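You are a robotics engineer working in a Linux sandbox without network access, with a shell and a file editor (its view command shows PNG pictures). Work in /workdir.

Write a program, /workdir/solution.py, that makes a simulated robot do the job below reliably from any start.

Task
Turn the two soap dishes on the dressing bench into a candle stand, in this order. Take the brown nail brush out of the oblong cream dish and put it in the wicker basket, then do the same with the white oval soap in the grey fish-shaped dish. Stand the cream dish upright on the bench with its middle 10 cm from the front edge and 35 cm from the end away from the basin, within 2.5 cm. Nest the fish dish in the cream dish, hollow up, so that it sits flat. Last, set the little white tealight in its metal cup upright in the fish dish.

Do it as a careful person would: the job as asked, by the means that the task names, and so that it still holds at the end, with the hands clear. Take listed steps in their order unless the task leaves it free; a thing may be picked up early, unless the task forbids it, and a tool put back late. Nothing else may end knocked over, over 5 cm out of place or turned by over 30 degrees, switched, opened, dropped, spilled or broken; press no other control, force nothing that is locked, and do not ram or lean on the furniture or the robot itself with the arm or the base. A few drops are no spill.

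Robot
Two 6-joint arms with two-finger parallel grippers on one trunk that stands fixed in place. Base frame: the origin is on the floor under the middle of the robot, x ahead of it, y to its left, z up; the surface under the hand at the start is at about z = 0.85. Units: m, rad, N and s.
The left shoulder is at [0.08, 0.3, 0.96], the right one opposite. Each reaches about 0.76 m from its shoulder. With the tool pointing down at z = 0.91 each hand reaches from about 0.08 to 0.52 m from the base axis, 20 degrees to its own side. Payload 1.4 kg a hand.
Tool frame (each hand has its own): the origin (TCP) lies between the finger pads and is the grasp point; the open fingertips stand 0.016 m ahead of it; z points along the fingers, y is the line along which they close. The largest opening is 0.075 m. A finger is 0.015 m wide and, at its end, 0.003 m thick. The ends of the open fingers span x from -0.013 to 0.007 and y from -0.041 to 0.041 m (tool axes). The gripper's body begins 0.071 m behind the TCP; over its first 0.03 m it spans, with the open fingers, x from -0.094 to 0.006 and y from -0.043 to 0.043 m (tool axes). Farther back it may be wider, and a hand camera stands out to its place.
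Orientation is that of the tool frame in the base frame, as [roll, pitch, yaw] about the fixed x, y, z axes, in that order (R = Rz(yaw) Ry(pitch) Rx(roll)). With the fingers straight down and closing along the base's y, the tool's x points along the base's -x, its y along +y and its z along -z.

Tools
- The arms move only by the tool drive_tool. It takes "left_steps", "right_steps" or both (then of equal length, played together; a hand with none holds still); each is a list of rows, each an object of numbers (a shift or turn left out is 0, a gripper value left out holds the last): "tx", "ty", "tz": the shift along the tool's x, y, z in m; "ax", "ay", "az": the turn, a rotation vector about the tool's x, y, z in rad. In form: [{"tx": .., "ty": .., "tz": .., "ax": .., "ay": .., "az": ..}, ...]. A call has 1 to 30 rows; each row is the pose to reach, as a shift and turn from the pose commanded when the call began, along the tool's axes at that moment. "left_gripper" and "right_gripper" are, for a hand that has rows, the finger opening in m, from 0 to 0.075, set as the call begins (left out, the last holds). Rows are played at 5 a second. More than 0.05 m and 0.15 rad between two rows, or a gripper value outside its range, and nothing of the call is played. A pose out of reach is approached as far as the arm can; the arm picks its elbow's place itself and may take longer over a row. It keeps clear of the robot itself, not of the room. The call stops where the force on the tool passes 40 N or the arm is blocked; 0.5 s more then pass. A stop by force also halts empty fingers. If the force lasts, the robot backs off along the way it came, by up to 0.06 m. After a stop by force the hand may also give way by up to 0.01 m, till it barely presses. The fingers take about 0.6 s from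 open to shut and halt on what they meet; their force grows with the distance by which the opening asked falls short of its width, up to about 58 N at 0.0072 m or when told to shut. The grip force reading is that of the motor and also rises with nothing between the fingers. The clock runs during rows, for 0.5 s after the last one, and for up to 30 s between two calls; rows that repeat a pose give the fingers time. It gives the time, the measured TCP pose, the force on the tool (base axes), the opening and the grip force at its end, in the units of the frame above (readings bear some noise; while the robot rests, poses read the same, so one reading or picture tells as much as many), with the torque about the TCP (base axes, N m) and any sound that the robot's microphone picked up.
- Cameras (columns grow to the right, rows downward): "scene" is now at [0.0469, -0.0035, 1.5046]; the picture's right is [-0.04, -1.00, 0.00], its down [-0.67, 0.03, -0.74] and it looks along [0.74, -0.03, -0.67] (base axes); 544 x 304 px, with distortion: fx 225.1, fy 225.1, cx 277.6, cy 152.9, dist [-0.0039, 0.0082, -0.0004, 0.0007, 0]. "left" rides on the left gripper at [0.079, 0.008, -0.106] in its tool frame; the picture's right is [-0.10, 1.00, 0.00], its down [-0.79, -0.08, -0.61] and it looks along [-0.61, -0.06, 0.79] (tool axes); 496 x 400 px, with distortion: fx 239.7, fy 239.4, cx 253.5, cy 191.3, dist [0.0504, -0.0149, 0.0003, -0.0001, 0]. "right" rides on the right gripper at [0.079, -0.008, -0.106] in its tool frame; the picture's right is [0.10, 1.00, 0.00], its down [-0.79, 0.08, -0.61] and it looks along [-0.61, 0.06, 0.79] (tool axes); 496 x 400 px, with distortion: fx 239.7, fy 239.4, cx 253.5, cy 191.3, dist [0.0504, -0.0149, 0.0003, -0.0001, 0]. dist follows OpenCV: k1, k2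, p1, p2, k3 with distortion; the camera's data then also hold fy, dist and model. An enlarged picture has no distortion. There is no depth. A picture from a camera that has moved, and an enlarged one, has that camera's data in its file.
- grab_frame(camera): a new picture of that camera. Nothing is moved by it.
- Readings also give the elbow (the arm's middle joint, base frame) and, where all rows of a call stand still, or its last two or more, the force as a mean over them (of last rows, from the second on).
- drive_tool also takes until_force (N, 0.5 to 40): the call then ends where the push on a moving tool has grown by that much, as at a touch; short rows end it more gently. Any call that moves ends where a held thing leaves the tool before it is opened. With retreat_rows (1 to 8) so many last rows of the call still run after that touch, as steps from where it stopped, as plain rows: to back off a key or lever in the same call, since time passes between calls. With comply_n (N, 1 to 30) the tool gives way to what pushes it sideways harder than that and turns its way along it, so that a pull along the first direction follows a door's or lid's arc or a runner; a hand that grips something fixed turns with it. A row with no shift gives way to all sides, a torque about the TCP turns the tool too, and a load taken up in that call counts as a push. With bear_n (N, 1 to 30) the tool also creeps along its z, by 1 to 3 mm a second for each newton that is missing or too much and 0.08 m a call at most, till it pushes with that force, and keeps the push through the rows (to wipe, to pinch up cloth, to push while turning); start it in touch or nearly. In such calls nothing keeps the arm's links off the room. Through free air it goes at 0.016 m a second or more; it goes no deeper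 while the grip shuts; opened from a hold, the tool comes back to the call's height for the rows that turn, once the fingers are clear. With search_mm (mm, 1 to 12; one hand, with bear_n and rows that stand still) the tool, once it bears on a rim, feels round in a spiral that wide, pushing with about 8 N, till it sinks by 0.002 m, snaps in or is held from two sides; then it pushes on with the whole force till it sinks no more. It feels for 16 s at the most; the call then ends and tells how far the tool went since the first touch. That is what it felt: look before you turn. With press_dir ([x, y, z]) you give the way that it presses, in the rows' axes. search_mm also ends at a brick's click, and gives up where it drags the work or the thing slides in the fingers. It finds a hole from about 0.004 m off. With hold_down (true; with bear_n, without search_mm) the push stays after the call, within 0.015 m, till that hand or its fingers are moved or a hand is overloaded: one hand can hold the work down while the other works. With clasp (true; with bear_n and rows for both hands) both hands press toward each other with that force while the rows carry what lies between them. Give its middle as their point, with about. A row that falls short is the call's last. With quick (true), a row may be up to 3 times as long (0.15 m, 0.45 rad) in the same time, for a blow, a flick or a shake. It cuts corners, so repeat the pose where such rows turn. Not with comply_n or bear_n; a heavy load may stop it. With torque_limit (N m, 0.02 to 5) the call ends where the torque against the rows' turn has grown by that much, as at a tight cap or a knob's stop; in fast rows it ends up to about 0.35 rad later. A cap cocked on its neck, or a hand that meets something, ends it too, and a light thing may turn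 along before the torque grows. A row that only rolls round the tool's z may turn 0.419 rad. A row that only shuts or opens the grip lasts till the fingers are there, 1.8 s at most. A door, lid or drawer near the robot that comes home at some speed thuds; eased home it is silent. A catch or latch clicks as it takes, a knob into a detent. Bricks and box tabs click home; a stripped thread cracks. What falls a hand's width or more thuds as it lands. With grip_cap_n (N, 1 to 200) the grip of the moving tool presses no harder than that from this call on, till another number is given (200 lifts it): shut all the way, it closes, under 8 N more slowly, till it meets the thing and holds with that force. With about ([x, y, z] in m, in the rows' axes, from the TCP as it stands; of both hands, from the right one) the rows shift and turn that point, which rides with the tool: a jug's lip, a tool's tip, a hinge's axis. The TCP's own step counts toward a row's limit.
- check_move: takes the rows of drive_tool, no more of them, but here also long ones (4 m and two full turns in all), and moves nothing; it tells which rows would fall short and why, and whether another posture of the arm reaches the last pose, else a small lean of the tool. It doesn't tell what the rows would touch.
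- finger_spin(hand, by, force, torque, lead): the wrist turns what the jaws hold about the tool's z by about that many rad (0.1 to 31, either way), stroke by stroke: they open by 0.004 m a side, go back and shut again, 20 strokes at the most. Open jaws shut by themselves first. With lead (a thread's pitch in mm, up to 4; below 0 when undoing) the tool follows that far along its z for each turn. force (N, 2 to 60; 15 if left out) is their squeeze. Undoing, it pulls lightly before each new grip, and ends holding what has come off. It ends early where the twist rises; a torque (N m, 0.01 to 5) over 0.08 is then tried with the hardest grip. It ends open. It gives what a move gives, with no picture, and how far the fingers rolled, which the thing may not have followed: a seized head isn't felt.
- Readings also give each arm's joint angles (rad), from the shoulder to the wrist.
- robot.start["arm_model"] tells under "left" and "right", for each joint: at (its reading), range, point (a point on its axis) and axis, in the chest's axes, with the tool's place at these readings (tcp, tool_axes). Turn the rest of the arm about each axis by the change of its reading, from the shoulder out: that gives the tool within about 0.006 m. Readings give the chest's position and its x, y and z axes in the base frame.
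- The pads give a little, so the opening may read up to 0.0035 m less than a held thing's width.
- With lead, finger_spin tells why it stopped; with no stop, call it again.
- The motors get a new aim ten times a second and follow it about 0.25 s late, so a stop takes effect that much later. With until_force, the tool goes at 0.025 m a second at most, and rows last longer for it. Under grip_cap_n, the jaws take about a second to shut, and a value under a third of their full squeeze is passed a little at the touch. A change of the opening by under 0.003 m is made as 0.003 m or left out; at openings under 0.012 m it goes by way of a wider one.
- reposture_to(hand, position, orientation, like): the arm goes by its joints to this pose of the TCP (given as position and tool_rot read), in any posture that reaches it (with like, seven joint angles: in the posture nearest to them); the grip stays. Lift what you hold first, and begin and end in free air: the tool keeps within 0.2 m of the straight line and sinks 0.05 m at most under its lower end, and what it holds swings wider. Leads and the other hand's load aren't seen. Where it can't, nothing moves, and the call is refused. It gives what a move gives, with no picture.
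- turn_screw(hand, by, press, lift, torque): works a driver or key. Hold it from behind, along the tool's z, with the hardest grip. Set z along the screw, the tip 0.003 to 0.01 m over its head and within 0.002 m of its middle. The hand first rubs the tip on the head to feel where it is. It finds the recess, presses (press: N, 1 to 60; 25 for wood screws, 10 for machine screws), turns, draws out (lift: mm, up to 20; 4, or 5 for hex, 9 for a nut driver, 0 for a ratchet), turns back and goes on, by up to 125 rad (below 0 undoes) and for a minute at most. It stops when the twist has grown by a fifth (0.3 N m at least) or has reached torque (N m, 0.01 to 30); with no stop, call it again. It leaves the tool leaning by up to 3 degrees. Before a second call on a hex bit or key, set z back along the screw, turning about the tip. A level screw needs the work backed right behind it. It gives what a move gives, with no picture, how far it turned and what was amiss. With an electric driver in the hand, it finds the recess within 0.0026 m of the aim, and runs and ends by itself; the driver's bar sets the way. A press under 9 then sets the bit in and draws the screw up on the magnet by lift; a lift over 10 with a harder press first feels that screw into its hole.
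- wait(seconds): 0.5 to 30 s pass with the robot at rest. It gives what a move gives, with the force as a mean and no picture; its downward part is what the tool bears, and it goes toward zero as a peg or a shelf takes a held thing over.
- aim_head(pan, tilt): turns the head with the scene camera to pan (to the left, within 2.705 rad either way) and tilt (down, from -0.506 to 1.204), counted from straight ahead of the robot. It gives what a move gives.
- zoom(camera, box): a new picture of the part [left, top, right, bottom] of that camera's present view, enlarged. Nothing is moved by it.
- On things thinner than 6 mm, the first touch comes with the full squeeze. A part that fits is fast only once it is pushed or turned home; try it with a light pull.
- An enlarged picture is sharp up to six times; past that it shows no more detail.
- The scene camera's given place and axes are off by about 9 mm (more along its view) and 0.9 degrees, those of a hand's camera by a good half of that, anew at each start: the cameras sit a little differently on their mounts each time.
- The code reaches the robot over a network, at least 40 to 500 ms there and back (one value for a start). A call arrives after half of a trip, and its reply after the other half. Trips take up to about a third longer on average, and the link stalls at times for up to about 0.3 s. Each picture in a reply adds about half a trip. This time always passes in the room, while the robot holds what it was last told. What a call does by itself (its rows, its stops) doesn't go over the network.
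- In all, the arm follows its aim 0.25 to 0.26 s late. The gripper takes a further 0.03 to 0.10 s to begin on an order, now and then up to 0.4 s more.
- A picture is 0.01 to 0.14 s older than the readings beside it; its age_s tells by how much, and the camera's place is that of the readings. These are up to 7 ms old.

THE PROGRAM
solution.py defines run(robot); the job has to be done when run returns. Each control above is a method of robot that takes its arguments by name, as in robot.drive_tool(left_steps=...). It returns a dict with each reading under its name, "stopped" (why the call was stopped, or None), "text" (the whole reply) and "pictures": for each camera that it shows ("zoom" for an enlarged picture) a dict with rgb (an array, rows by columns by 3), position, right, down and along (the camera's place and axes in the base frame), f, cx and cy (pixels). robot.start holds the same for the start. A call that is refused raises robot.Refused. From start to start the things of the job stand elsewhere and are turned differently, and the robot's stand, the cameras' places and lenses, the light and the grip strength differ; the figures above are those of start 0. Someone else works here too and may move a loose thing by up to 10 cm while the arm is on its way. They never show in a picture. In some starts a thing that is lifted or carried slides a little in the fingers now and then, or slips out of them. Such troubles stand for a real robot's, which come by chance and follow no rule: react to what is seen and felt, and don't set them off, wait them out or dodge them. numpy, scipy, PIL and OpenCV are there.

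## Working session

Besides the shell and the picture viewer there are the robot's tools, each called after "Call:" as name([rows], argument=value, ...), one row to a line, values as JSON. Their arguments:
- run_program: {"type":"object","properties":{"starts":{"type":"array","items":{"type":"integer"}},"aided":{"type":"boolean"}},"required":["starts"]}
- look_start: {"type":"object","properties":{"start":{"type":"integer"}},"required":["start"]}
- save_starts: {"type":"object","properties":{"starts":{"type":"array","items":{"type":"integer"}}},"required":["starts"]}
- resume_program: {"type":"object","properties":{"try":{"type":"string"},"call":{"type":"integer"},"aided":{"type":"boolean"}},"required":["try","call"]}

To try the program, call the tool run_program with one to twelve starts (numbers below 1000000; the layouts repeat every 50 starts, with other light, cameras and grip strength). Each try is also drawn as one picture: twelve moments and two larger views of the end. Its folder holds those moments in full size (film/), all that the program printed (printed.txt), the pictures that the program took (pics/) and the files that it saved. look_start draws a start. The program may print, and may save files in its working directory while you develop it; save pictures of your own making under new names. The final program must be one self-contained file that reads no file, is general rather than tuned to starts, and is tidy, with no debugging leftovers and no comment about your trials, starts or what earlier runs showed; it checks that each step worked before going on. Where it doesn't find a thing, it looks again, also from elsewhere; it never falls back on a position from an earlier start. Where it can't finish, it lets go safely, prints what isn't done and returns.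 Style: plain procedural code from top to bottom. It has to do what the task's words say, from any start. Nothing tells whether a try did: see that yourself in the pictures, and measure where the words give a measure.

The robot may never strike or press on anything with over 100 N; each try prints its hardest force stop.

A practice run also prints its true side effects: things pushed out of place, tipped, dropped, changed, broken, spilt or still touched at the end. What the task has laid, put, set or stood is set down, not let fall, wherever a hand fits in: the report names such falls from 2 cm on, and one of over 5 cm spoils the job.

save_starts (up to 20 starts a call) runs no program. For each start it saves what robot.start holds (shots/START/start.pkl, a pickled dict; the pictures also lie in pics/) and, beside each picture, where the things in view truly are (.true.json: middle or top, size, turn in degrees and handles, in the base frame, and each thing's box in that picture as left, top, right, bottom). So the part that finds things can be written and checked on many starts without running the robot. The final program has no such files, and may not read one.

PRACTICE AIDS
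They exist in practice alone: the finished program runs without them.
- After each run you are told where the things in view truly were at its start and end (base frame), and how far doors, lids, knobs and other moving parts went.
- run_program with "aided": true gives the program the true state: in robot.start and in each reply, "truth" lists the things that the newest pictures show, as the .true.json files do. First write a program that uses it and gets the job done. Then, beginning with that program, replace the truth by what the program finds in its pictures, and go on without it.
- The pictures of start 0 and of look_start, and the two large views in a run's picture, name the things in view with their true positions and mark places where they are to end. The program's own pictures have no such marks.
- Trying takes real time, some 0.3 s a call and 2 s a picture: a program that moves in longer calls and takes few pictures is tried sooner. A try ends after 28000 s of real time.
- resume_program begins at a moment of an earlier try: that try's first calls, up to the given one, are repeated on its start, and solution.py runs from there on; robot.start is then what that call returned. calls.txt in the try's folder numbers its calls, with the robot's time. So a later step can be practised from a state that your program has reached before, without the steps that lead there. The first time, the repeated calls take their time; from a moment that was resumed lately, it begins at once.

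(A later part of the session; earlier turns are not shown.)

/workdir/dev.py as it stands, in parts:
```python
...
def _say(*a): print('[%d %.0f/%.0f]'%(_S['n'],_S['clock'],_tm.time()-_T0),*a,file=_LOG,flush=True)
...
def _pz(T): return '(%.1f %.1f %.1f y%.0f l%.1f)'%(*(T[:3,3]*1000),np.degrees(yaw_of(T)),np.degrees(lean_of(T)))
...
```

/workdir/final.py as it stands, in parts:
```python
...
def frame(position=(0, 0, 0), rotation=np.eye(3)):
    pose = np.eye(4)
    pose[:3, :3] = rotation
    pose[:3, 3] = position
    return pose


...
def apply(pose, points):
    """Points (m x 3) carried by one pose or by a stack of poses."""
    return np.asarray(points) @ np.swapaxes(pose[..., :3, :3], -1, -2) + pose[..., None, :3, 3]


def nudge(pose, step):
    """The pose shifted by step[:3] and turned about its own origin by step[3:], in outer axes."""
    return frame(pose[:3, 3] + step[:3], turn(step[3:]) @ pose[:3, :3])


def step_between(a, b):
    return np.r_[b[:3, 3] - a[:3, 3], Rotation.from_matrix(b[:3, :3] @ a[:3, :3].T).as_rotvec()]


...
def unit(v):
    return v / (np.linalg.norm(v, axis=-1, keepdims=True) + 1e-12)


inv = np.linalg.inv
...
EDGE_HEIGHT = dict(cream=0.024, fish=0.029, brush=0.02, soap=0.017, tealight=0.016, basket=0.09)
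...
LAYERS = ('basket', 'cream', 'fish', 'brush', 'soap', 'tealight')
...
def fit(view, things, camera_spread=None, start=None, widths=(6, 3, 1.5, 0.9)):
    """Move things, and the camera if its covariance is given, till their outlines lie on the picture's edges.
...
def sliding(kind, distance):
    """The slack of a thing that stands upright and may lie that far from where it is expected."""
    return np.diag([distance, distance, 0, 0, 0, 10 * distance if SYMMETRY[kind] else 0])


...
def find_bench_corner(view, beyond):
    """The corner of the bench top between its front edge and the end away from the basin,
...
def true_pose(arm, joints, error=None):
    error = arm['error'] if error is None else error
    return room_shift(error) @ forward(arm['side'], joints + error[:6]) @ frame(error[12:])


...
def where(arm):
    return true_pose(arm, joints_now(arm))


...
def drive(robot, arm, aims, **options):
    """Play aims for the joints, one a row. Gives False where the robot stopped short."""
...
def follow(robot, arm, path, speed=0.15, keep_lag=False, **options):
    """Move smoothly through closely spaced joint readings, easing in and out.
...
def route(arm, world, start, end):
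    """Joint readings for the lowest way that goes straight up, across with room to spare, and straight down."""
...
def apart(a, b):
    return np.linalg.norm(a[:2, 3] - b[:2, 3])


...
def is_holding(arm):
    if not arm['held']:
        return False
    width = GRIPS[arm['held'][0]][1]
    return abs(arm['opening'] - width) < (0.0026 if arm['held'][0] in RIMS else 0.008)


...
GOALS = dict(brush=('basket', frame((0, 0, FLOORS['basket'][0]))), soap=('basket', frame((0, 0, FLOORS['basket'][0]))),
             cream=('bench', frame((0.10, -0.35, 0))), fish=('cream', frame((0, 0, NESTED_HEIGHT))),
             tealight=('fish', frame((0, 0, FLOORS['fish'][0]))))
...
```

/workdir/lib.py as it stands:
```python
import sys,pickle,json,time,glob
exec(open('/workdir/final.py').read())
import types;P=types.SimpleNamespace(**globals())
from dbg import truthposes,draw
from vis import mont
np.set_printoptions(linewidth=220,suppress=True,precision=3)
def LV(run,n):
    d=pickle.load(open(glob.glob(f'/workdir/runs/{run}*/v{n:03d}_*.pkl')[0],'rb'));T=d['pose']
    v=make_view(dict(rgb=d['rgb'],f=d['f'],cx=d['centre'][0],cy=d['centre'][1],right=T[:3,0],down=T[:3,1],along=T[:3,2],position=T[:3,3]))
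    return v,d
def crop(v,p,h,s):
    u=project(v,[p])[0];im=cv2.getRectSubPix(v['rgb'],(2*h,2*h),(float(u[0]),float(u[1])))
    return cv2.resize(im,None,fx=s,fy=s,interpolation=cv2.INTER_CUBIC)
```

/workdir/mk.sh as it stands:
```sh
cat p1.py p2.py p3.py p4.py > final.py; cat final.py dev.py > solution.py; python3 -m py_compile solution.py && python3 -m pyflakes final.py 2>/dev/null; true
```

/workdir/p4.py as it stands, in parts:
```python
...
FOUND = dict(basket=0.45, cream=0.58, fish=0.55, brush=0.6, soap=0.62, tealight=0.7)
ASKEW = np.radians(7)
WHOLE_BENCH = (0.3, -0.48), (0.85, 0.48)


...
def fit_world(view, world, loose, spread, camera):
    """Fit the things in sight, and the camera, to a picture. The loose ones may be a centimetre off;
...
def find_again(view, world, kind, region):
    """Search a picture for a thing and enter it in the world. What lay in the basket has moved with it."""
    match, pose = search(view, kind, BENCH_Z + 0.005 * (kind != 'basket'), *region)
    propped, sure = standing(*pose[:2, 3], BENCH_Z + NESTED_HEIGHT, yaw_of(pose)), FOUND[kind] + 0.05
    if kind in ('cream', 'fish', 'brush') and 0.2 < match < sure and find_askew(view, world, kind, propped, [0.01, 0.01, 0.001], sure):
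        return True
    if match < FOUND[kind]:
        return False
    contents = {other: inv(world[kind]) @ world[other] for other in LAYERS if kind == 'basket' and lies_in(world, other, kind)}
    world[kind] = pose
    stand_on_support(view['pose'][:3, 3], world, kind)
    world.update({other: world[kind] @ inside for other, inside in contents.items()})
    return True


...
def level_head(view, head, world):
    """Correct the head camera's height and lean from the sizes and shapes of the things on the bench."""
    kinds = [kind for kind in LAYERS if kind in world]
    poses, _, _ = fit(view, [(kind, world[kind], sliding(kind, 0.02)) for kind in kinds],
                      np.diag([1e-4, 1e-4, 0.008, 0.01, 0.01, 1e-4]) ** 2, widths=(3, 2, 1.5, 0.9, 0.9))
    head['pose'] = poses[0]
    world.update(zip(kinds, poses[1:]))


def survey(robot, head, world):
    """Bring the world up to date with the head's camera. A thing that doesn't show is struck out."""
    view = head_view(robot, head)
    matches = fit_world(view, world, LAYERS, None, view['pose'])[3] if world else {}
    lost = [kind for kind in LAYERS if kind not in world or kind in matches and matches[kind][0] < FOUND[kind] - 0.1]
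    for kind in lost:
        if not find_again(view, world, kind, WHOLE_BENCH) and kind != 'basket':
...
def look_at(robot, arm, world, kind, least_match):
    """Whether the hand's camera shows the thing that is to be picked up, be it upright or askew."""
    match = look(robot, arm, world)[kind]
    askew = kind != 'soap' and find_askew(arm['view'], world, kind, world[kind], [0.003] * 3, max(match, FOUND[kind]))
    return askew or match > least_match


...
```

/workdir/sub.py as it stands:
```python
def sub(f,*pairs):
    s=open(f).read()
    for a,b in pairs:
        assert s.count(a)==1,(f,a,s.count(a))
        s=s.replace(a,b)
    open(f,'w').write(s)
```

```bash
cd /workdir; export OMP_NUM_THREADS=1 OPENBLAS_NUM_THREADS=1; cat > t40.py <<'E'
from lib import *
def level(v,world,dz,widths,prior):
    kinds=[k for k in LAYERS if k in world]
    cam=nudge(v['pose'],[0,0,dz,0,0,0]);eye=v['pose'][:3,3]
    start=[cam]+[frame(np.r_[eye[:2]+(world[k][:2,3]-eye[:2])*(1+dz/(eye[2]-world[k][2,3]-EDGE_HEIGHT[k])),world[k][2,3]],world[k][:3,:3]) for k in kinds]
    poses,m,_=fit(v,[(k,world[k],sliding(k,0.02)) for k in kinds],np.diag(prior)**2,start,widths=widths)
    W=dict(zip(kinds,poses[1:]))
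    return step_between(v['pose'],poses[0])*np.repeat([1000,57.3],3),np.array([x[0] for x in m]),1000*apart(W['cream'],W['fish'])-280
for run in sys.argv[1:]:
    v,d=LV(run,9);w=d['world']
    for dz in (-0.02,-0.01,0,0.01,0.02):
        s,m,e=level(v,w,dz,(3,2,1.5,0.9,0.9),[1e-4,1e-4,0.008,0.01,0.01,1e-4])
        print(run,dz,s[2:5].round(1),m.round(2),'%.3f'%m.mean(),'%.1f'%e)
    s,m,e=level(v,w,0,(3,2,1.5,0.9,0.9),[1e-4,1e-4,0.015,0.015,0.015,1e-4])
    print(run,'wide',s[2:5].round(1),m.round(2),'%.3f'%m.mean(),'%.1f'%e)
E
python3 t40.py 040_start516 040_start515 037_start431 037_start435; python3 - <<'E'
exec(open('/workdir/lib.py').read())
v,d=LV('040_start516',39)
import inspect;print(inspect.signature(draw))
E
cat dbg.py | head -30
```

```text
040_start516 -0.02 [-16.4  -0.7   0.9] [0.82 0.9  0.82 0.8  0.98 0.97] 0.881 -1.0
040_start516 -0.01 [-16.7   0.4  -1.3] [0.48 0.77 0.71 0.66 0.8  0.91] 0.721 7.1
040_start516 0 [-17.    0.4  -1.4] [0.48 0.77 0.71 0.66 0.8  0.91] 0.721 7.1
040_start516 0.01 [-16.7   0.4  -1.3] [0.48 0.77 0.71 0.66 0.8  0.91] 0.721 7.1
040_start516 0.02 [-16.9   0.3  -1.4] [0.48 0.77 0.7  0.66 0.8  0.91] 0.718 7.3
040_start516 wide [-26.7   0.2  -2.2] [0.51 0.81 0.72 0.67 0.79 0.9 ] 0.735 5.5
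040_start515 -0.02 [-7.3 -0.5  0.6] [0.83 0.88 0.81 0.86 0.98 0.97] 0.890 -1.0
040_start515 -0.01 [-7.3 -0.5  0.6] [0.83 0.88 0.81 0.86 0.98 0.97] 0.889 -1.0
040_start515 0 [-7.3 -0.5  0.6] [0.83 0.88 0.81 0.86 0.98 0.97] 0.889 -1.0
040_start515 0.01 [-7.3 -0.5  0.6] [0.83 0.88 0.81 0.86 0.98 0.97] 0.889 -1.1
040_start515 0.02 [-7.3 -0.5  0.6] [0.83 0.88 0.81 0.86 0.98 0.97] 0.889 -1.0
040_start515 wide [-7.1 -0.6  0.6] [0.83 0.89 0.81 0.86 0.98 0.97] 0.890 -1.0
037_start431 -0.02 [19.7  0.  -0.3] [0.79 0.89 0.76 0.86 0.98 0.97] 0.876 -0.1
037_start431 -0.01 [19.7  0.  -0.3] [0.8  0.89 0.76 0.86 0.98 0.97] 0.876 -0.1
037_start431 0 [19.7  0.  -0.3] [0.8  0.89 0.76 0.86 0.98 0.97] 0.876 -0.1
037_start431 0.01 [19.7  0.  -0.3] [0.8  0.89 0.76 0.86 0.98 0.97] 0.876 -0.1
037_start431 0.02 [19.7  0.  -0.3] [0.79 0.89 0.75 0.86 0.98 0.97] 0.874 -0.2
037_start431 wide [22.3  0.1 -0.1] [0.8  0.9  0.75 0.86 0.98 0.97] 0.877 0.3
037_start435 -0.02 [ 6.9 -0.3  0.1] [0.83 0.86 0.78 0.77 0.98 0.98] 0.865 -1.2
037_start435 -0.01 [ 6.9 -0.3  0.1] [0.83 0.86 0.78 0.77 0.98 0.98] 0.866 -1.2
037_start435 0 [ 6.9 -0.3  0.1] [0.83 0.86 0.78 0.77 0.98 0.98] 0.866 -1.2
037_start435 0.01 [ 6.9 -0.3  0.1] [0.83 0.86 0.78 0.77 0.98 0.98] 0.866 -1.2
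037_start435 0.02 [ 6.9 -0.3  0.1] [0.83 0.86 0.78 0.77 0.98 0.98] 0.866 -1.2
037_start435 wide [ 8.3 -0.3  0.2] [0.83 0.86 0.79 0.77 0.98 0.98] 0.868 -1.0
(P, view, things, cam=None, s=2, crop=None)
from vis import load,mont
import json,pickle
def draw(P,view,things,cam=None,s=2,crop=None):
    cv2,np=P.cv2,P.np
    im=cv2.resize(view['rgb'],None,fx=s,fy=s,interpolation=cv2.INTER_CUBIC)
    cam=view['pose'] if cam is None else cam
    for k,T in things:
        e=P.find_edges(dict(view,pose=cam),k,T,3)
        h=(e['strength']*np.exp(-e['where']**2/2)).max(1)
        for u,a,sn in zip(e['pixels'],h,e['seen']):
            if np.abs(u).max()<3000: cv2.circle(im,(int((u[0]+.5)*s),int((u[1]+.5)*s)),1 if s>=2 else 0,((0,255,0) if a>0.4 else (255,0,0)) if sn else (0,0,255),-1)
    if crop is not None:
        u=P.project(view,[crop[0]],cam)[0]*s;h=crop[1]*s
        im=cv2.getRectSubPix(im,(int(2*h),int(2*h)),(float(u[0]),float(u[1])))
    return im
def truthposes(P,tl):
    np=P.np;tr={t['name']:t for t in tl if 'centre' in t and 'yaw' in t};o={}
    for k,n in dict(cream='soap dish',fish='fish soap dish',brush='worn nail brush',soap='guest soap',tealight='tealight',basket='guest basket').items():
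        if n in tr:
            t=tr[n];y=np.radians(t['yaw'])+np.pi;c=t['centre']
            o[k]=P.standing(c[0],c[1],t['foot_top_z'][0],y)
            if k=='fish': o[k]=o[k]@P.frame((0.011,0,0))
    for t in tl:
        if t['name']=='guest basket' and 'top' in t: o['basket']=P.standing(t['top'][0],t['top'][1],0.85,np.radians(t['yaw']))
    return o
```

```bash
cd /workdir; export OMP_NUM_THREADS=1 OPENBLAS_NUM_THREADS=1; cat > ed3.py <<'E'
from sub import sub
sub('p4.py',
('''    """Correct the head camera's height and lean from the sizes and shapes of the things on the bench."""
    kinds = [kind for kind in LAYERS if kind in world]
    poses, _, _ = fit(view, [(kind, world[kind], sliding(kind, 0.02)) for kind in kinds],
                      np.diag([1e-4, 1e-4, 0.008, 0.01, 0.01, 1e-4]) ** 2, widths=(3, 2, 1.5, 0.9, 0.9))
    head['pose'] = poses[0]
    world.update(zip(kinds, poses[1:]))
''','''    """Correct the head camera's height and lean from the sizes and shapes of the things on the bench.
    The best of several fits is kept, each beginning from another height."""
    kinds, fits = [kind for kind in LAYERS if kind in world], []
    for height in np.linspace(-0.03, 0.03, 7):
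        start = [nudge(view['pose'], [0, 0, height, 0, 0, 0])]
        for kind in kinds:
            sight = world[kind][:3, 3] + [0, 0, EDGE_HEIGHT[kind]] - view['pose'][:3, 3]
            start.append(frame(np.r_[-height * sight[:2] / sight[2], 0]) @ world[kind])
        fits.append(fit(view, [(kind, world[kind], sliding(kind, 0.02)) for kind in kinds],
                        np.diag([1e-4, 1e-4, 0.012, 0.01, 0.01, 1e-4]) ** 2, start, (3, 2, 1.5, 0.9, 0.9)))
    poses = max(fits, key=lambda result: sum(match for match, _ in result[1]))[0]
    head['pose'] = poses[0]
    world.update(zip(kinds, poses[1:]))
'''),
("ASKEW = np.radians(7)\n","ASKEW = np.radians(7)\nMAY_BE_ASKEW = 'cream', 'fish', 'brush'\n"),
("if kind in ('cream', 'fish', 'brush') and 0.2 <","if kind in MAY_BE_ASKEW and 0.2 <"),
("askew = kind != 'soap' and","askew = kind in MAY_BE_ASKEW and"))
E
python3 ed3.py; sh mk.sh; cat > t41.py <<'E'
from lib import *
import os
seen=set();E=[]
for run in sorted(glob.glob('runs/0[234]*'),reverse=True):
    s=run.split('start')[1]
    if s in seen or not glob.glob(run+'/v009_head.pkl') or run<'runs/026': continue
    seen.add(s)
    v,d=LV(run[5:],9);w=d['world'];h={}
    if len(w)<6: continue
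    t=time.time();level_head(v,h,w);v['pose']=h['pose']
    m=fit_world(v,w,[],None,v['pose'])[3]
    B=find_bench_corner(v,max(p[1,3] for p in w.values())+0.04)
    # the target lies midway between the two dishes, 1 cm nearer than they
    c,f=w['cream'][:2,3],w['fish'][:2,3];y=unit(f-c);x=np.array([y[1],-y[0]])
    T=apply(B,[[0.1,-0.35,0]])[0,:2]-(c+f)/2 if B is not None else np.zeros(2)+np.nan
    E.append([1000*np.linalg.norm(f-c)-280,1000*T@x+10,1000*T@y])
    print(s,'%.1fs'%(time.time()-t),'bas %.2f'%m['basket'][0],np.round(E[-1],1),end=' | ',flush=True)
E=np.array(E);print();print(np.nanmean(E,0),np.nanstd(E,0),np.nanmax(abs(E),0))
E
python3 t41.py
```

```text
522 1.1s bas 0.76 [-0.4 -0.7  0.8] | 521 0.8s bas 0.79 [-0.8  0.   1.3] | 516 0.9s bas 0.82 [-1.2 -0.4 -0.6] | 515 0.7s bas 0.82 [-1.  -0.3 -0.1] | 514 0.8s bas 0.80 [-1.   0.3  0.6] | 512 0.8s bas 0.80 [-0.7 -1.3  0.6] | 509 0.8s bas 0.81 [-0.9 -0.  -0.4] | 508 0.8s bas 0.81 [-0.5 -0.5  1. ] | 507 0.7s bas 0.82 [-0.6 -0.1  0. ] | 503 0.8s bas 0.81 [-0.8 -0.4  0.8] | 501 1.1s bas 0.81 [-0.6 -0.9 -0.1] | 500 1.1s bas 0.83 [-0.6 -0.2  1.7] | 438 1.1s bas 0.77 [0.1 0.  2.9] | 436 1.1s bas 0.82 [-1.2 -0.5  0.7] | 435 1.1s bas 0.83 [-1.  -0.6 -0.4] | 434 1.1s bas 0.81 [-0.7 -0.1 -0.5] | 433 1.1s bas 0.83 [-1.  -1.2 -1.4] | 432 0.7s bas 0.82 [-0.7 -0.2  1.1] | 431 0.8s bas 0.79 [ 0.2 -1.   3.4] | 429 0.8s bas 0.80 [-0.6 -1.1 -0.6] | 428 1.0s bas 0.78 [-0.8 -0.2  0.7] | 427 1.0s bas 0.81 [-0.9 -0.2 -0.1] | 426 1.0s bas 0.77 [-0.7 -0.6 -1.4] | 425 0.8s bas 0.78 [-1.1 -0.9  0.7] | 424 0.8s bas 0.81 [-0.5 -0.1  0.7] | 420 0.7s bas 0.78 [-0.8 -0.8  0.7] | 419 0.7s bas 0.75 [-0.6 -0.5  1.2] | 418 0.8s bas 0.79 [-0.6 -0.4  0.6] | 417 1.0s bas 0.80 [-0.5 -0.   2.4] | 413 0.9s bas 0.78 [ 0.  -1.   1.9] | 411 1.0s bas 0.80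 [-1.3 -0.3  0.8] | 410 0.7s bas 0.82 [-0.9 -0.7  0.6] | 406 0.8s bas 0.77 [-0.2 -0.   2.5] | 405 0.8s bas 0.79 [-0.7  0.3  2.1] | 404 1.0s bas 0.81 [-1.  -0.8  0.4] | 402 0.8s bas 0.83 [-1.1 -0.2 -0.9] | 358 0.7s bas 0.82 [-0.6 -0.3 -0.2] | 337 0.8s bas 0.76 [-0.7 -0.7  1.2] | 330 1.3s bas 0.82 [-1.7  0.  -2.3] | 323 0.9s bas 0.76 [-0.9 -0.4  1.1] | 379 1.0s bas 0.79 [-1.1 -0.7 -0.4] | 309 1.0s bas 0.82 [-0.6 -0.  -0.4] | 372 1.0s bas 0.80 [-0.6 -0.3 -0.5] | 365 1.0s bas 0.84 [-0.6 -0.5  0.3] | 351 1.0s bas 0.82 [-1.  -0.6 -1. ] | 344 1.0s bas 0.79 [-1.1 -0.4  0.4] | 316 0.8s bas 0.82 [-1.2 -0.2 -0.8] | 302 0.8s bas 0.82 [-0.  -0.8  1.5] | 
[-0.752 -0.434  0.475] [0.368 0.368 1.135] [1.738 1.304 3.408]
```

```bash
cd /workdir; cat > chaos.py <<'E'

# ---- development only: let things go in mid-carry to practise the recovery
_CH=dict(todo=None,world=None,rng=None)
_travel0=travel
def travel(robot,arm,world,pose):
    if _CH['todo'] is None:
        rng=_CH['rng']=np.random.default_rng(int(robot.start['pictures']['scene']['rgb'].sum()))
        _CH['todo']=list(DROPS(rng))
    if not(arm['held'] and arm['held'][0] in _CH['todo'] and is_holding(arm)): return _travel0(robot,arm,world,pose)
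    rng=_CH['rng'];kind=arm['held'][0]
    across,down=route(arm,world,where(arm),pose)
    P=[true_pose(arm,q)@arm['held'][1] for q in across]
    ok=[i for i,T in enumerate(P) if i>=1 and not (np.abs(apply(inv(world['basket']),[T[:3,3]])[0,:2])<[0.15,0.107]).all() and np.linalg.norm(T[:3,3]-P[0][:3,3])>0.015]
    if not ok: return _travel0(robot,arm,world,pose)
    i=rng.choice(ok);_CH['todo'].remove(kind)
    follow(robot,arm,across[:i+1])
    q=arm['aim'];d=np.array(across[min(i+2,len(across)-1)])-across[i]
    drive(robot,arm,[q+0.5*d,q+d,q+d],**{arm['name']+'_gripper':min(0.075,arm['opening']+0.012)})
    _say('!! CHAOS drop',kind,_pz(P[i]))
    return False
_work0=work
def work(robot,arms,head,world):
    if LAST:
        for k in list(GOALS)[LAST:]: del GOALS[k]
    _work0(robot,arms,head,world)
E
sh mk.sh; printf 'DROPS=lambda rng:["brush","brush","brush","soap","soap"]\nLAST=2\n' > cfg.py; cat final.py dev.py cfg.py chaos.py > solution.py
```

```text
(no output)
```

Call:
run_program(starts=[623,630,637,639,640,641,642,643], aided=true)

```text
start 623: the program ran to its end; ended at 509 s after 159 calls; force stops 0; side effects: nail brush was dropped, not set down; worn nail brush was let fall 10 cm into its place; picture: runs/041_start623/film.png
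truly, at the start (base frame, m): worn nail brush middle [0.41, -0.13, 0.876], turned 180.0 degrees; guest basket top [0.6, 0.01, 0.858], turned -90.0 degrees; guest soap middle [0.41, 0.15, 0.871], turned -180.0 degrees; soap dish middle [0.41, -0.13, 0.862], turned 180.0 degrees; fish soap dish middle [0.399, 0.15, 0.865], turned 180.0 degrees; soap dish top [0.41, -0.13, 0.86], turned 180.0 degrees; tealight middle [0.538, -0.18, 0.858], turned -8.0 degrees; spa dish top [0.41, 0.15, 0.854], turned 180.0 degrees; bench top left drawer middle [0.524, 0.121, 0.634], slid to 0.0 (shut 0.0, open 0.43); face cloth middle [0.739, -0.316, 0.853], its own corners [[0.897, -0.161, 0.853], [0.595, -0.158, 0.853], [0.587, -0.462, 0.853], [0.889, -0.464, 0.853]], 100% lying open; guest basket middle [0.6, 0.01, 0.9], turned -90.0 degrees; comb middle [0.69, -0.54, 0.852], turned 174.0 degrees; linen cupboard left door middle [0.334, -0.255, 0.449], turned to 0.0 degrees (shut 0.0, open 100.0); towel warmer door middle [0.427, 0.729, 0.999], turned to 0.0 degrees (shut 0.0, open 110.0); hairbrush middle [0.7, -0.641, 0.87], turned -168.0 degrees
truly, at the end (base frame, m): worn nail brush middle [0.397, -0.118, 0.888], turned 116.0 degrees; guest basket top [0.6, 0.01, 0.858], turned -90.0 degrees; guest soap middle [0.41, 0.15, 0.871], turned -180.0 degrees; soap dish middle [0.409, -0.131, 0.862], turned -180.0 degrees; dressing bench top top [0.69, -0.41, 0.85], turned -180.0 degrees; fish soap dish middle [0.399, 0.15, 0.865], turned 180.0 degrees; soap dish top [0.409, -0.131, 0.86], turned -180.0 degrees; tealight middle [0.538, -0.18, 0.858], turned -8.0 degrees; spa dish top [0.41, 0.15, 0.854], turned 180.0 degrees; towel warmer switch middle [0.428, 0.58, 0.834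], turned to -7.0 degrees (shut -7.0, open 7.0); towel warmer door middle [0.427, 0.729, 0.999], turned to 0.0 degrees (shut 0.0, open 110.0)
truly, parts that move: bench top left drawer slides from 0 (shut) to 430 (open) mm: 0 at the start, 0 to 0 on the way, 0 at the end; linen cupboard left door turns from 0 (shut) to 100 (open) degrees: 0 at the start, 0 to 0 on the way, 0 at the end; towel warmer door turns from 0 (shut) to 110 (open) degrees: 0 at the start, 0 to 0 on the way, 0 at the end; towel warmer switch turns from -7 (shut) to 7 (open) degrees: -7 at the start, -7 to -7 on the way, -7 at the end
Not done: put the nail brush in the basket
Not done: put the soap in the basket

start 630: the program ran to its end; ended at 604 s after 228 calls; force stops 0; side effects: none; picture: runs/041_start630/film.png
truly, at the start (base frame, m): worn nail brush middle [0.51, -0.03, 0.876], turned 180.0 degrees; guest basket top [0.716, 0.123, 0.858], turned -94.0 degrees; guest soap middle [0.51, 0.25, 0.871], turned -180.0 degrees; soap dish middle [0.51, -0.03, 0.862], turned 180.0 degrees; dressing bench top top [0.79, -0.31, 0.85], turned -180.0 degrees; fish soap dish middle [0.499, 0.25, 0.865], turned 180.0 degrees; soap dish top [0.51, -0.03, 0.86], turned 180.0 degrees; tealight middle [0.484, -0.172, 0.858], turned 168.0 degrees; spa dish top [0.51, 0.25, 0.854], turned 180.0 degrees; bench top left drawer middle [0.624, 0.221, 0.634], slid to 0.0 (shut 0.0, open 0.43); guest basket middle [0.716, 0.123, 0.9], turned -94.0 degrees; comb middle [0.79, -0.44, 0.852], turned 174.0 degrees; face cloth middle [0.839, -0.216, 0.853], its own corners [[0.997, -0.061, 0.853], [0.695, -0.058, 0.853], [0.687, -0.362, 0.853], [0.989, -0.364, 0.853]], 100%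 lying open; hairbrush middle [0.8, -0.541, 0.87], turned -168.0 degrees
truly, at the end (base frame, m): worn nail brush middle [0.724, 0.141, 0.871], turned 171.0 degrees; guest basket top [0.72, 0.123, 0.858], turned -93.0 degrees; guest soap middle [0.735, 0.05, 0.875], turned 108.0 degrees; soap dish middle [0.507, -0.027, 0.862], turned 180.0 degrees; dressing bench top top [0.79, -0.31, 0.85], turned -180.0 degrees; fish soap dish middle [0.507, 0.255, 0.865], turned 175.0 degrees; soap dish top [0.507, -0.027, 0.86], turned 180.0 degrees; tealight middle [0.484, -0.172, 0.858], turned 168.0 degrees; spa dish top [0.518, 0.254, 0.854], turned 175.0 degrees
truly, parts that move: bench top left drawer slides from 0 (shut) to 430 (open) mm: 0 at the start, 0 to 0 on the way, 0 at the end; towel warmer switch turns from -7 (shut) to 7 (open) degrees: -7 at the start, -7 to -7 on the way, -7 at the end; towel warmer door turns from 0 (shut) to 110 (open) degrees: 0 at the start, 0 to 0 on the way, 0 at the end

start 637: the program ran to its end; ended at 269 s after 112 calls; force stops 0; side effects: nail brush was dropped, not set down; worn nail brush was let fall 13 cm into its place; picture: runs/041_start637/film.png
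truly, at the start (base frame, m): worn nail brush middle [0.46, -0.08, 0.876], turned 180.0 degrees; guest basket top [0.681, 0.065, 0.858], turned 98.0 degrees; guest soap middle [0.46, 0.2, 0.871], turned -180.0 degrees; soap dish middle [0.46, -0.08, 0.862], turned 180.0 degrees; dressing bench top top [0.74, -0.36, 0.85], turned -180.0 degrees; fish soap dish middle [0.449, 0.2, 0.865], turned 180.0 degrees; soap dish top [0.46, -0.08, 0.86], turned 180.0 degrees; tealight middle [0.496, -0.304, 0.858], turned 155.0 degrees; spa dish top [0.46, 0.2, 0.854], turned 180.0 degrees; bench top left drawer middle [0.574, 0.171, 0.634], slid to 0.0 (shut 0.0, open 0.43); guest basket middle [0.681, 0.065, 0.9], turned 98.0 degrees; comb middle [0.74, -0.49, 0.852], turned 174.0 degrees; face cloth middle [0.789, -0.266, 0.853], its own corners [[0.947, -0.111, 0.853], [0.645, -0.108, 0.853], [0.637, -0.412, 0.853], [0.939, -0.414, 0.853]], 100% lying open; hairbrush middle [0.75, -0.591, 0.87], turned -168.0 degrees; linen cupboard left door middle [0.384, -0.205, 0.449], turned to 0.0 degrees (shut 0.0, open 100.0)
truly, at the end (base frame, m): worn nail brush middle [0.494, 0.009, 0.87], turned 5.0 degrees; guest basket top [0.681, 0.065, 0.858], turned 98.0 degrees; guest soap middle [0.46, 0.2, 0.871], turned -180.0 degrees; soap dish middle [0.451, -0.14, 0.862], turned 180.0 degrees; dressing bench top top [0.74, -0.36, 0.85], turned -180.0 degrees; fish soap dish middle [0.449, 0.2, 0.865], turned 180.0 degrees; soap dish top [0.451, -0.14, 0.86], turned 180.0 degrees; tealight middle [0.496, -0.304, 0.858], turned 155.0 degrees; spa dish top [0.46, 0.2, 0.854], turned 180.0 degrees; towel warmer door middle [0.477, 0.779, 0.999], turned to 0.0 degrees (shut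 0.0, open 110.0)
truly, parts that move: bench top left drawer slides from 0 (shut) to 430 (open) mm: 0 at the start, 0 to 0 on the way, 0 at the end; linen cupboard left door turns from 0 (shut) to 100 (open) degrees: 0 at the start, 0 to 0 on the way, 0 at the end; towel warmer door turns from 0 (shut) to 110 (open) degrees: 0 at the start, 0 to 0 on the way, 0 at the end; towel warmer switch turns from -7 (shut) to 7 (open) degrees: -7 at the start, -7 to -7 on the way, -7 at the end
Not done: put the nail brush in the basket
Not done: put the soap in the basket

start 639: the program ran to its end; ended at 286 s after 140 calls; force stops 0; side effects: worn nail brush was let fall 4 cm into its place; picture: runs/041_start639/film.png
truly, at the start (base frame, m): worn nail brush middle [0.51, -0.03, 0.876], turned 180.0 degrees; guest basket top [0.7, 0.11, 0.858], turned -90.0 degrees; guest soap middle [0.51, 0.25, 0.871], turned -180.0 degrees; soap dish middle [0.51, -0.03, 0.862], turned 180.0 degrees; dressing bench top top [0.79, -0.31, 0.85], turned -180.0 degrees; fish soap dish middle [0.499, 0.25, 0.865], turned 180.0 degrees; soap dish top [0.51, -0.03, 0.86], turned 180.0 degrees; tealight middle [0.645, -0.234, 0.858], turned -140.0 degrees; spa dish top [0.51, 0.25, 0.854], turned 180.0 degrees; bench top left drawer middle [0.624, 0.221, 0.634], slid to 0.0 (shut 0.0, open 0.43); guest basket middle [0.7, 0.11, 0.9], turned -90.0 degrees; comb middle [0.79, -0.44, 0.852], turned 174.0 degrees; face cloth middle [0.839, -0.216, 0.853], its own corners [[0.997, -0.061, 0.853], [0.695, -0.058, 0.853], [0.687, -0.362, 0.853], [0.989, -0.364, 0.853]], 100% lying open; hairbrush middle [0.8, -0.541, 0.87], turned -168.0 degrees
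truly, at the end (base frame, m): worn nail brush middle [0.566, 0.017, 0.923], turned -50.0 degrees; guest basket top [0.7, 0.11, 0.858], turned -90.0 degrees; guest soap middle [0.684, 0.165, 0.875], turned 1.0 degrees; soap dish middle [0.509, -0.029, 0.862], turned 180.0 degrees; dressing bench top top [0.79, -0.31, 0.85], turned -180.0 degrees; fish soap dish middle [0.496, 0.253, 0.865], turned -173.0 degrees; soap dish top [0.509, -0.029, 0.86], turned 180.0 degrees; tealight middle [0.645, -0.234, 0.858], turned -140.0 degrees; spa dish top [0.507, 0.254, 0.854], turned -173.0 degrees; towel warmer switch middle [0.528, 0.68, 0.834], turned to -7.0 degrees (shut -7.0, open 7.0)
truly, parts that move: bench top left drawer slides from 0 (shut) to 430 (open) mm: 0 at the start, 0 to 0 on the way, 0 at the end; towel warmer switch turns from -7 (shut) to 7 (open) degrees: -7 at the start, -7 to -7 on the way, -7 at the end

start 640: the program ran to its end; ended at 380 s after 163 calls; force stops 0; side effects: nail brush was dropped, not set down; worn nail brush was let fall 12 cm into its place; picture: runs/041_start640/film.png
truly, at the start (base frame, m): worn nail brush middle [0.46, -0.13, 0.876], turned 180.0 degrees; guest basket top [0.65, 0.01, 0.858], turned -90.0 degrees; guest soap middle [0.46, 0.15, 0.871], turned -180.0 degrees; soap dish middle [0.46, -0.13, 0.862], turned 180.0 degrees; fish soap dish middle [0.449, 0.15, 0.865], turned 180.0 degrees; soap dish top [0.46, -0.13, 0.86], turned 180.0 degrees; tealight middle [0.526, -0.242, 0.858], turned 88.0 degrees; spa dish top [0.46, 0.15, 0.854], turned 180.0 degrees; bench top left drawer middle [0.574, 0.121, 0.634], slid to 0.0 (shut 0.0, open 0.43); guest basket middle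 [0.65, 0.01, 0.9], turned -90.0 degrees; face cloth middle [0.789, -0.316, 0.853], its own corners [[0.947, -0.161, 0.853], [0.645, -0.158, 0.853], [0.637, -0.462, 0.853], [0.939, -0.464, 0.853]], 100% lying open; comb middle [0.74, -0.54, 0.852], turned 174.0 degrees; linen cupboard left door middle [0.384, -0.255, 0.449], turned to 0.0 degrees (shut 0.0, open 100.0)
truly, at the end (base frame, m): worn nail brush middle [0.445, -0.143, 0.887], turned 44.0 degrees; guest basket top [0.65, 0.01, 0.858], turned -90.0 degrees; guest soap middle [0.46, 0.15, 0.871], turned -180.0 degrees; soap dish middle [0.458, -0.131, 0.862], turned -179.0 degrees; dressing bench top top [0.74, -0.41, 0.85], turned -180.0 degrees; fish soap dish middle [0.449, 0.15, 0.865], turned 180.0 degrees; soap dish top [0.458, -0.131, 0.86], turned -179.0 degrees; tealight middle [0.526, -0.242, 0.858], turned 88.0 degrees; spa dish top [0.46, 0.15, 0.854], turned 180.0 degrees; towel warmer door middle [0.477, 0.729, 0.999], turned to 0.0 degrees (shut 0.0, open 110.0)
truly, parts that move: bench top left drawer slides from 0 (shut) to 430 (open) mm: 0 at the start, 0 to 0 on the way, 0 at the end; linen cupboard left door turns from 0 (shut) to 100 (open) degrees: 0 at the start, 0 to 0 on the way, 0 at the end; towel warmer door turns from 0 (shut) to 110 (open) degrees: 0 at the start, 0 to 0 on the way, 0 at the end; towel warmer switch turns from -7 (shut) to 7 (open) degrees: -7 at the start, -7 to -7 on the way, -7 at the end
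Not done: put the nail brush in the basket
Not done: put the soap in the basket

start 641: the program ran to its end; ended at 458 s after 201 calls; force stops 0; side effects: none; picture: runs/041_start641/film.png
truly, at the start (base frame, m): worn nail brush middle [0.46, -0.08, 0.876], turned 180.0 degrees; guest basket top [0.65, 0.06, 0.858], turned -90.0 degrees; guest soap middle [0.46, 0.2, 0.871], turned -180.0 degrees; soap dish middle [0.46, -0.08, 0.862], turned 180.0 degrees; dressing bench top top [0.74, -0.36, 0.85], turned -180.0 degrees; fish soap dish middle [0.449, 0.2, 0.865], turned 180.0 degrees; soap dish top [0.46, -0.08, 0.86], turned 180.0 degrees; tealight middle [0.53, -0.233, 0.858], turned 139.0 degrees; spa dish top [0.46, 0.2, 0.854], turned 180.0 degrees; bench top left drawer middle [0.574, 0.171, 0.634], slid to 0.0 (shut 0.0, open 0.43); guest basket middle [0.65, 0.06, 0.9], turned -90.0 degrees; comb middle [0.74, -0.49, 0.852], turned 174.0 degrees; face cloth middle [0.789, -0.266, 0.853], its own corners [[0.947, -0.111, 0.853], [0.645, -0.108, 0.853], [0.637, -0.412, 0.853], [0.939, -0.414, 0.853]], 100% lying open; hairbrush middle [0.75, -0.591, 0.87], turned -168.0 degrees; linen cupboard left door middle [0.384, -0.205, 0.449], turned to 0.0 degrees (shut 0.0, open 100.0)
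truly, at the end (base frame, m): worn nail brush middle [0.64, 0.115, 0.871], turned -178.0 degrees; guest basket top [0.65, 0.06, 0.858], turned -90.0 degrees; guest soap middle [0.635, 0.018, 0.875], turned -153.0 degrees; soap dish middle [0.459, -0.08, 0.862], turned 179.0 degrees; dressing bench top top [0.74, -0.36, 0.85], turned -180.0 degrees; fish soap dish middle [0.448, 0.202, 0.865], turned -177.0 degrees; soap dish top [0.459, -0.08, 0.86], turned 179.0 degrees; tealight middle [0.53, -0.233, 0.858], turned 139.0 degrees; spa dish top [0.459, 0.203, 0.854], turned -177.0 degrees; towel warmer door middle [0.477, 0.779, 0.999], turned to 0.0 degrees (shut 0.0, open 110.0)
truly, parts that move: bench top left drawer slides from 0 (shut) to 430 (open) mm: 0 at the start, 0 to 0 on the way, 0 at the end; linen cupboard left door turns from 0 (shut) to 100 (open) degrees: 0 at the start, 0 to 0 on the way, 0 at the end; towel warmer door turns from 0 (shut) to 110 (open) degrees: 0 at the start, 0 to 0 on the way, 0 at the end; towel warmer switch turns from -7 (shut) to 7 (open) degrees: -7 at the start, -7 to -7 on the way, -7 at the end

start 642: the program ran to its end; ended at 534 s after 232 calls; force stops 0; side effects: nail brush was dropped, not set down; worn nail brush was let fall 11 cm into its place; picture: runs/041_start642/film.png
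truly, at the start (base frame, m): worn nail brush middle [0.51, -0.08, 0.876], turned 180.0 degrees; guest basket top [0.7, 0.06, 0.858], turned -90.0 degrees; guest soap middle [0.51, 0.2, 0.871], turned -180.0 degrees; soap dish middle [0.51, -0.08, 0.862], turned 180.0 degrees; dressing bench top top [0.79, -0.36, 0.85], turned -180.0 degrees; fish soap dish middle [0.499, 0.2, 0.865], turned 180.0 degrees; soap dish top [0.51, -0.08, 0.86], turned 180.0 degrees; tealight middle [0.636, -0.143, 0.858], turned -13.0 degrees; spa dish top [0.51, 0.2, 0.854], turned 180.0 degrees; bench top left drawer middle [0.624, 0.171, 0.634], slid to 0.0 (shut 0.0, open 0.43); guest basket middle [0.7, 0.06, 0.9], turned -90.0 degrees; comb middle [0.79, -0.49, 0.852], turned 174.0 degrees; face cloth middle [0.839, -0.266, 0.853], its own corners [[0.997, -0.111, 0.853], [0.695, -0.108, 0.853], [0.687, -0.412, 0.853], [0.989, -0.414, 0.853]], 100% lying open
truly, at the end (base frame, m): worn nail brush middle [0.492, -0.084, 0.88], turned 18.0 degrees; guest basket top [0.7, 0.06, 0.858], turned -90.0 degrees; guest soap middle [0.51, 0.2, 0.871], turned -180.0 degrees; soap dish middle [0.511, -0.082, 0.862], turned -180.0 degrees; dressing bench top top [0.79, -0.36, 0.85], turned -180.0 degrees; fish soap dish middle [0.499, 0.2, 0.865], turned 180.0 degrees; soap dish top [0.511, -0.082, 0.86], turned -180.0 degrees; tealight middle [0.636, -0.143, 0.858], turned -13.0 degrees; spa dish top [0.51, 0.2, 0.854], turned 180.0 degrees; towel warmer switch middle [0.528, 0.63, 0.834], turned to -7.0 degrees (shut -7.0, open 7.0)
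truly, parts that move: bench top left drawer slides from 0 (shut) to 430 (open) mm: 0 at the start, 0 to 0 on the way, 0 at the end; towel warmer switch turns from -7 (shut) to 7 (open) degrees: -7 at the start, -7 to -7 on the way, -7 at the end; towel warmer door turns from 0 (shut) to 110 (open) degrees: 0 at the start, 0 to 0 on the way, 0 at the end; linen cupboard left door turns from 0 (shut) to 100 (open) degrees: 0 at the start, 0 to 0 on the way, 0 at the end
Not done: put the nail brush in the basket
Not done: put the soap in the basket

start 643: the program ran to its end; ended at 323 s after 140 calls; force stops 0; side effects: nail brush was dropped, not set down; worn nail brush was let fall 13 cm into its place; picture: runs/041_start643/film.png
truly, at the start (base frame, m): worn nail brush middle [0.46, -0.13, 0.876], turned 180.0 degrees; guest basket top [0.65, 0.01, 0.858], turned -90.0 degrees; guest soap middle [0.46, 0.15, 0.871], turned -180.0 degrees; soap dish middle [0.46, -0.13, 0.862], turned 180.0 degrees; fish soap dish middle [0.449, 0.15, 0.865], turned 180.0 degrees; soap dish top [0.46, -0.13, 0.86], turned 180.0 degrees; tealight middle [0.602, -0.286, 0.858], turned -44.0 degrees; spa dish top [0.46, 0.15, 0.854], turned 180.0 degrees; bench top left drawer middle [0.574, 0.121, 0.634], slid to 0.0 (shut 0.0, open 0.43); guest basket middle [0.65, 0.01, 0.9], turned -90.0 degrees; face cloth middle [0.789, -0.316, 0.853], its own corners [[0.947, -0.161, 0.853], [0.645, -0.158, 0.853], [0.637, -0.462, 0.853], [0.939, -0.464, 0.853]], 100% lying open; comb middle [0.74, -0.54, 0.852], turned 174.0 degrees; linen cupboard left door middle [0.384, -0.255, 0.449], turned to 0.0 degrees (shut 0.0, open 100.0)
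truly, at the end (base frame, m): 
truly, parts that move: bench top left drawer slides from 0 (shut) to 430 (open) mm: 0 at the start, 0 to 0 on the way, 0 at the end; linen cupboard left door turns from 0 (shut) to 100 (open) degrees: 0 at the start, 0 to 0 on the way, 0 at the end; towel warmer door turns from 0 (shut) to 110 (open) degrees: 0 at the start, 0 to 0 on the way, 0 at the end; towel warmer switch turns from -7 (shut) to 7 (open) degrees: -7 at the start, -7 to -7 on the way, -7 at the end
Not done: put the nail brush in the basket
Not done: put the soap in the basket
```

```bash
cd /workdir; export OMP_NUM_THREADS=1 OPENBLAS_NUM_THREADS=1; for r in runs/041*; do echo "== $r"; grep -E "CHAOS|PICK|ASKEW|SEEK|\]     (cre|bas)|left the|inbasket" $r/log.txt | sed -E 's/\] .*(bru \[[^|]*)\|.*/] \1/; s/ [0-9]+\/[0-9]+\]/]/' | cut -c1-75 | head -24 | tr '\n' ';'; echo; done; cat > t42.py <<'E'
from lib import *
ims=[]
for run in sorted(glob.glob('runs/%s*'%sys.argv[1])):
    fs=sorted(glob.glob(run+'/v*_head.pkl'))
    v,d=LV(run[5:],int(fs[-1].split('/v')[1][:3]))
    t=[t for t in d['truth'] or [] if t['name']=='worn nail brush']
    p=t[0]['centre'] if t else [0.46,-0.1,0.87]
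    ims.append(crop(v,p,90,2))
while len(ims)%4: ims.append(ims[0]*0)
cv2.imwrite('o.png',np.vstack([np.hstack(ims[i:i+4]) for i in range(0,len(ims),4)])[...,::-1])
E
python3 t42.py 041
```

```text
== runs/041_start623
[9] bru [0.41, -0.13, 0.876] y180.0 t0 ;[18] PICK brush True 0.0354;[22] !! CHAOS drop brush (459.2 -103.8 989.9 y-2 l4.0);[31] bru [0.397, -0.118, 0.888] y116.0 t96 ;[31]   inbasket brush False;[35]   inbasket brush False;[43]   inbasket brush False;[49]   inbasket brush False;[57]   inbasket brush False;[61]   inbasket brush False;[61] SEEK brush False;[65]   inbasket brush False;[73]   inbasket brush False;[79]   inbasket brush False;[87]   inbasket brush False;[87]   ASKEW brush True 0.68 (420.7 -138.9 867.0 y121 l36.9);[87] SEEK brush True;[90] PICK brush False 0.0751;[99] bru [0.397, -0.118, 0.888] y116.0 t96 ;[99]   inbasket brush False;[103]   inbasket brush False;[111]   inbasket brush False;[117]   inbasket brush False;[125]   inbasket brush False;
== runs/041_start630
[9] bru [0.51, -0.03, 0.876] y180.0 t0 ;[20] PICK brush True 0.0353;[24] !! CHAOS drop brush (511.7 -31.1 979.5 y1 l1.3);[35] bru [0.51, -0.029, 0.876] y180.0 t5 ;[48] PICK brush True 0.0356;[52] !! CHAOS drop brush (532.6 -20.9 1004.1 y0 l5.8);[63] bru [0.526, -0.018, 0.88] y-179.0 t12 ;[67]   ASKEW brush True 0.72 (530.9 -21.3 867.7 y1 l11.2);[67]   ASKEW brush True 0.72 (529.9 -21.3 868.6 y2 l11.0);[71]   ASKEW brush True 0.61 (531.8 -21.2 867.3 y2 l12.4);[74] PICK brush True 0.0353;[78] !! CHAOS drop brush (554.5 -2.6 1001.6 y2 l12.2);[89] bru [0.561, 0.012, 0.885] y-177.0 t27 ;[89]   inbasket brush False;[97]   inbasket brush False;[105]   inbasket brush False;[105]   ASKEW brush True 0.75 (552.4 -18.5 866.1 y13 l27.0);[105] SEEK brush True;[107]   ASKEW brush True 0.71 (560.9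 4.6 866.8 y-177 l26.4);[107]   ASKEW brush True 0.73 (562.2 4.0 868.6 y-177 l26.7);[111]   ASKEW brush True 0.66 (553.9 2.3 873.6 y-179 l28.7);[113]   ASKEW brush True 0.75 (554.6 2.5 872.3 y-178 l31.3);[117]   ASKEW brush True 0.71 (554.9 1.7 872.9 y-179 l29.4);[120] PICK brush True 0.0353;
== runs/041_start637
[9] bru [0.46, -0.08, 0.876] y180.0 t0 ;[21] PICK brush True 0.0355;[25] !! CHAOS drop brush (531.8 -30.6 989.5 y2 l2.2);[36] bru [0.433, 0.055, 0.863] y-14.0 t0 ;[47] PICK brush True 0.0355;[51] !! CHAOS drop brush (417.9 43.9 952.7 y165 l2.2);[61] bru [0.422, 0.059, 0.863] y-7.0 t0 ;[72] PICK brush True 0.0355;[76] !! CHAOS drop brush (484.8 40.3 981.6 y177 l3.0);[87]   ASKEW brush True 0.88 (475.6 16.0 872.1 y4 l76.2);[87] bru [0.494, 0.009, 0.87] y5.0 t100 ;[96] PICK cream True 0.0034;[112] bru [0.494, 0.009, 0.87] y5.0 t100 ;
== runs/041_start639
[9] bru [0.51, -0.03, 0.876] y180.0 t0 ;[20] PICK brush True 0.0354;[24] !! CHAOS drop brush (508.2 -24.2 917.3 y1 l2.0);[35] bru [0.504, -0.026, 0.879] y-174.0 t8 ;[38]   ASKEW brush True 0.78 (503.2 -24.4 864.7 y6 l7.7);[42]   ASKEW brush True 0.72 (502.3 -24.3 864.0 y6 l9.5);[45] PICK brush True 0.0354;[49] !! CHAOS drop brush (573.7 21.3 994.5 y4 l6.2);[60] bru [0.566, 0.017, 0.923] y-49.0 t97 ;[60]   inbasket brush True;[70] PICK soap True 0.0451;[74] !! CHAOS drop soap (552.9 234.1 987.1 y0 l6.3);[84] bru [0.566, 0.017, 0.923] y-49.0 t97 ;[95] PICK soap True 0.0449;[99] !! CHAOS drop soap (507.1 245.4 991.1 y85 l10.4);[108] bru [0.566, 0.017, 0.923] y-49.0 t97 ;[119] PICK soap True 0.0451;[140] bru [0.566, 0.017, 0.923] y-50.0 t97 ;[140]   inbasket soap True;
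== runs/041_start640
[9] bru [0.46, -0.13, 0.876] y180.0 t0 ;[18] PICK brush True 0.0354;[22] !! CHAOS drop brush (493.7 -122.0 994.2 y-1 l2.7);[31]   ASKEW brush True 0.76 (445.3 -151.5 864.8 y76 l28.5);[31] bru [0.445, -0.143, 0.887] y44.0 t100 ;[34] PICK brush False 0.075;[43] bru [0.445, -0.143, 0.887] y44.0 t100 ;[46] PICK brush False 0.075;[55] bru [0.445, -0.143, 0.887] y44.0 t100 ;[58] PICK brush False 0.075;[67] bru [0.445, -0.143, 0.887] y44.0 t100 ;[70] PICK brush False 0.075;[79] bru [0.445, -0.143, 0.887] y44.0 t100 ;[82] PICK brush False 0.075;[91] bru [0.445, -0.143, 0.887] y44.0 t100 ;[94] PICK brush False 0.075;[103] bru [0.445, -0.143, 0.887] y44.0 t100 ;[106] PICK brush False 0.075;[115] bru [0.445, -0.143, 0.887] y44.0 t100 ;[118] PICK brush False 0.075;[127] bru [0.445, -0.143, 0.887] y44.0 t100 ;[130] PICK brush False 0.075;[139] bru [0.445, -0.143, 0.887] y44.0 t100 ;[142] PICK brush False 0.075;
== runs/041_start641
[9] bru [0.46, -0.08, 0.876] y180.0 t0 ;[23] PICK brush True 0.0353;[27] !! CHAOS drop brush (446.9 -75.3 950.8 y-179 l1.1);[38] bru [0.459, -0.081, 0.878] y-175.0 t9 ;[40]   ASKEW brush True 0.75 (449.3 -79.6 861.3 y-176 l8.3);[44]   ASKEW brush True 0.72 (448.0 -80.7 863.6 y-175 l10.5);[47] PICK brush True 0.0354;[51] !! CHAOS drop brush (465.4 -67.1 987.7 y-177 l10.5);[60] bru [0.477, -0.078, 0.88] y176.0 t12 ;[64]   ASKEW brush True 0.75 (465.7 -75.4 867.4 y176 l9.4);[71] PICK brush True 0.0354;[75] !! CHAOS drop brush (466.4 -71.1 944.3 y176 l11.9);[86] bru [0.47, -0.077, 0.88] y174.0 t9 ;[94]   ASKEW brush True 0.62 (460.4 -73.4 866.8 y175 l9.9);[97] PICK brush True 0.0353;[117] bru [0.64, 0.115, 0.871] y-178.0 t0 ;[117]   inbasket brush True;[127] PICK soap True 0.0451;[131] !! CHAOS drop soap (441.8 203.2 918.9 y180 l1.6);[141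] bru [0.64, 0.115, 0.871] y-178.0 t0 ;[151] PICK soap True 0.0451;[155] !! CHAOS drop soap (454.5 192.3 991.6 y-180 l2.0);[165] bru [0.64, 0.115, 0.871] y-178.0 t0 ;[179] PICK soap True 0.0428;
== runs/041_start642
[9] bru [0.51, -0.08, 0.876] y180.0 t0 ;[20] PICK brush True 0.0354;[24] !! CHAOS drop brush (542.7 -48.0 1001.1 y1 l11.5);[35]   ASKEW brush True 0.83 (454.9 -81.0 864.5 y20 l17.5);[35] bru [0.491, -0.08, 0.88] y21.0 t167 ;[37]   ASKEW brush True 0.69 (460.2 -83.4 856.9 y21 l13.6);[44] PICK brush False 0.0442;[53] bru [0.491, -0.08, 0.88] y21.0 t168 ;[55]   ASKEW brush True 0.71 (460.8 -85.0 856.2 y21 l10.8);[55]   ASKEW brush True 0.74 (462.2 -83.6 855.1 y20 l10.7);[63] PICK brush False 0.0442;[72] bru [0.491, -0.081, 0.88] y21.0 t168 ;[74]   ASKEW brush True 0.69 (461.8 -84.6 855.3 y20 l11.1);[81] PICK brush False 0.0442;[90] bru [0.491, -0.082, 0.88] y20.0 t167 ;[92]   ASKEW brush True 0.69 (463.0 -84.0 854.5 y20 l11.9);[99] PICK brush False 0.0442;[108] bru [0.492, -0.082, 0.88] y20.0 t167 ;[110]   ASKEW brush True 0.71 (460.7 -86.4 857.0 y19 l12.0);[110]   ASKEW brush True 0.73 (462.3 -84.7 855.6 y19 l12.1);[117] PICK brush False 0.0442;[126] bru [0.492, -0.084, 0.881] y19.0 t168 ;[128]   ASKEW brush True 0.71 (460.4 -90.4 858.1 y19 l12.2);[128]   ASKEW brush True 0.72 (461.4 -89.8 856.8 y19 l11.8);
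== runs/041_start643
[9] bru [0.46, -0.13, 0.876] y180.0 t0 ;[18] PICK brush True 0.0354;[22] !! CHAOS drop brush (526.2 -87.2 995.1 y-13 l14.5);[31] bru [0.426, -0.029, 0.863] y-18.0 t0 ;[43] PICK brush True 0.0354;[47] !! CHAOS drop brush (422.0 -36.1 996.3 y161 l2.5);[58] bru [0.416, -0.024, 0.863] y-22.0 t0 ;[68]   ASKEW brush True 0.65 (490.8 -47.0 854.6 y157 l7.5);[68]   ASKEW brush True 0.67 (492.8 -47.6 853.5 y157 l7.7);[72]   ASKEW brush True 0.69 (498.4 -59.9 867.0 y140 l12.8);[72]   ASKEW brush True 0.70 (499.5 -58.9 867.7 y140 l11.8);[81] PICK brush True 0.0354;[85] !! CHAOS drop brush (540.0 -17.2 989.2 y137 l9.6);[96] bru [0.422, 0.011, 0.863] y157.0 t180 ;[99]   ASKEW brush True 0.87 (421.2 -6.9 842.1 y155 l7.2);[109] PICK brush False 0.0439;[129]   ASKEW brush True 0.63 (417.8 14.6 848.6 y156 l33.9);[130] PICK brush False 0.0619;
```

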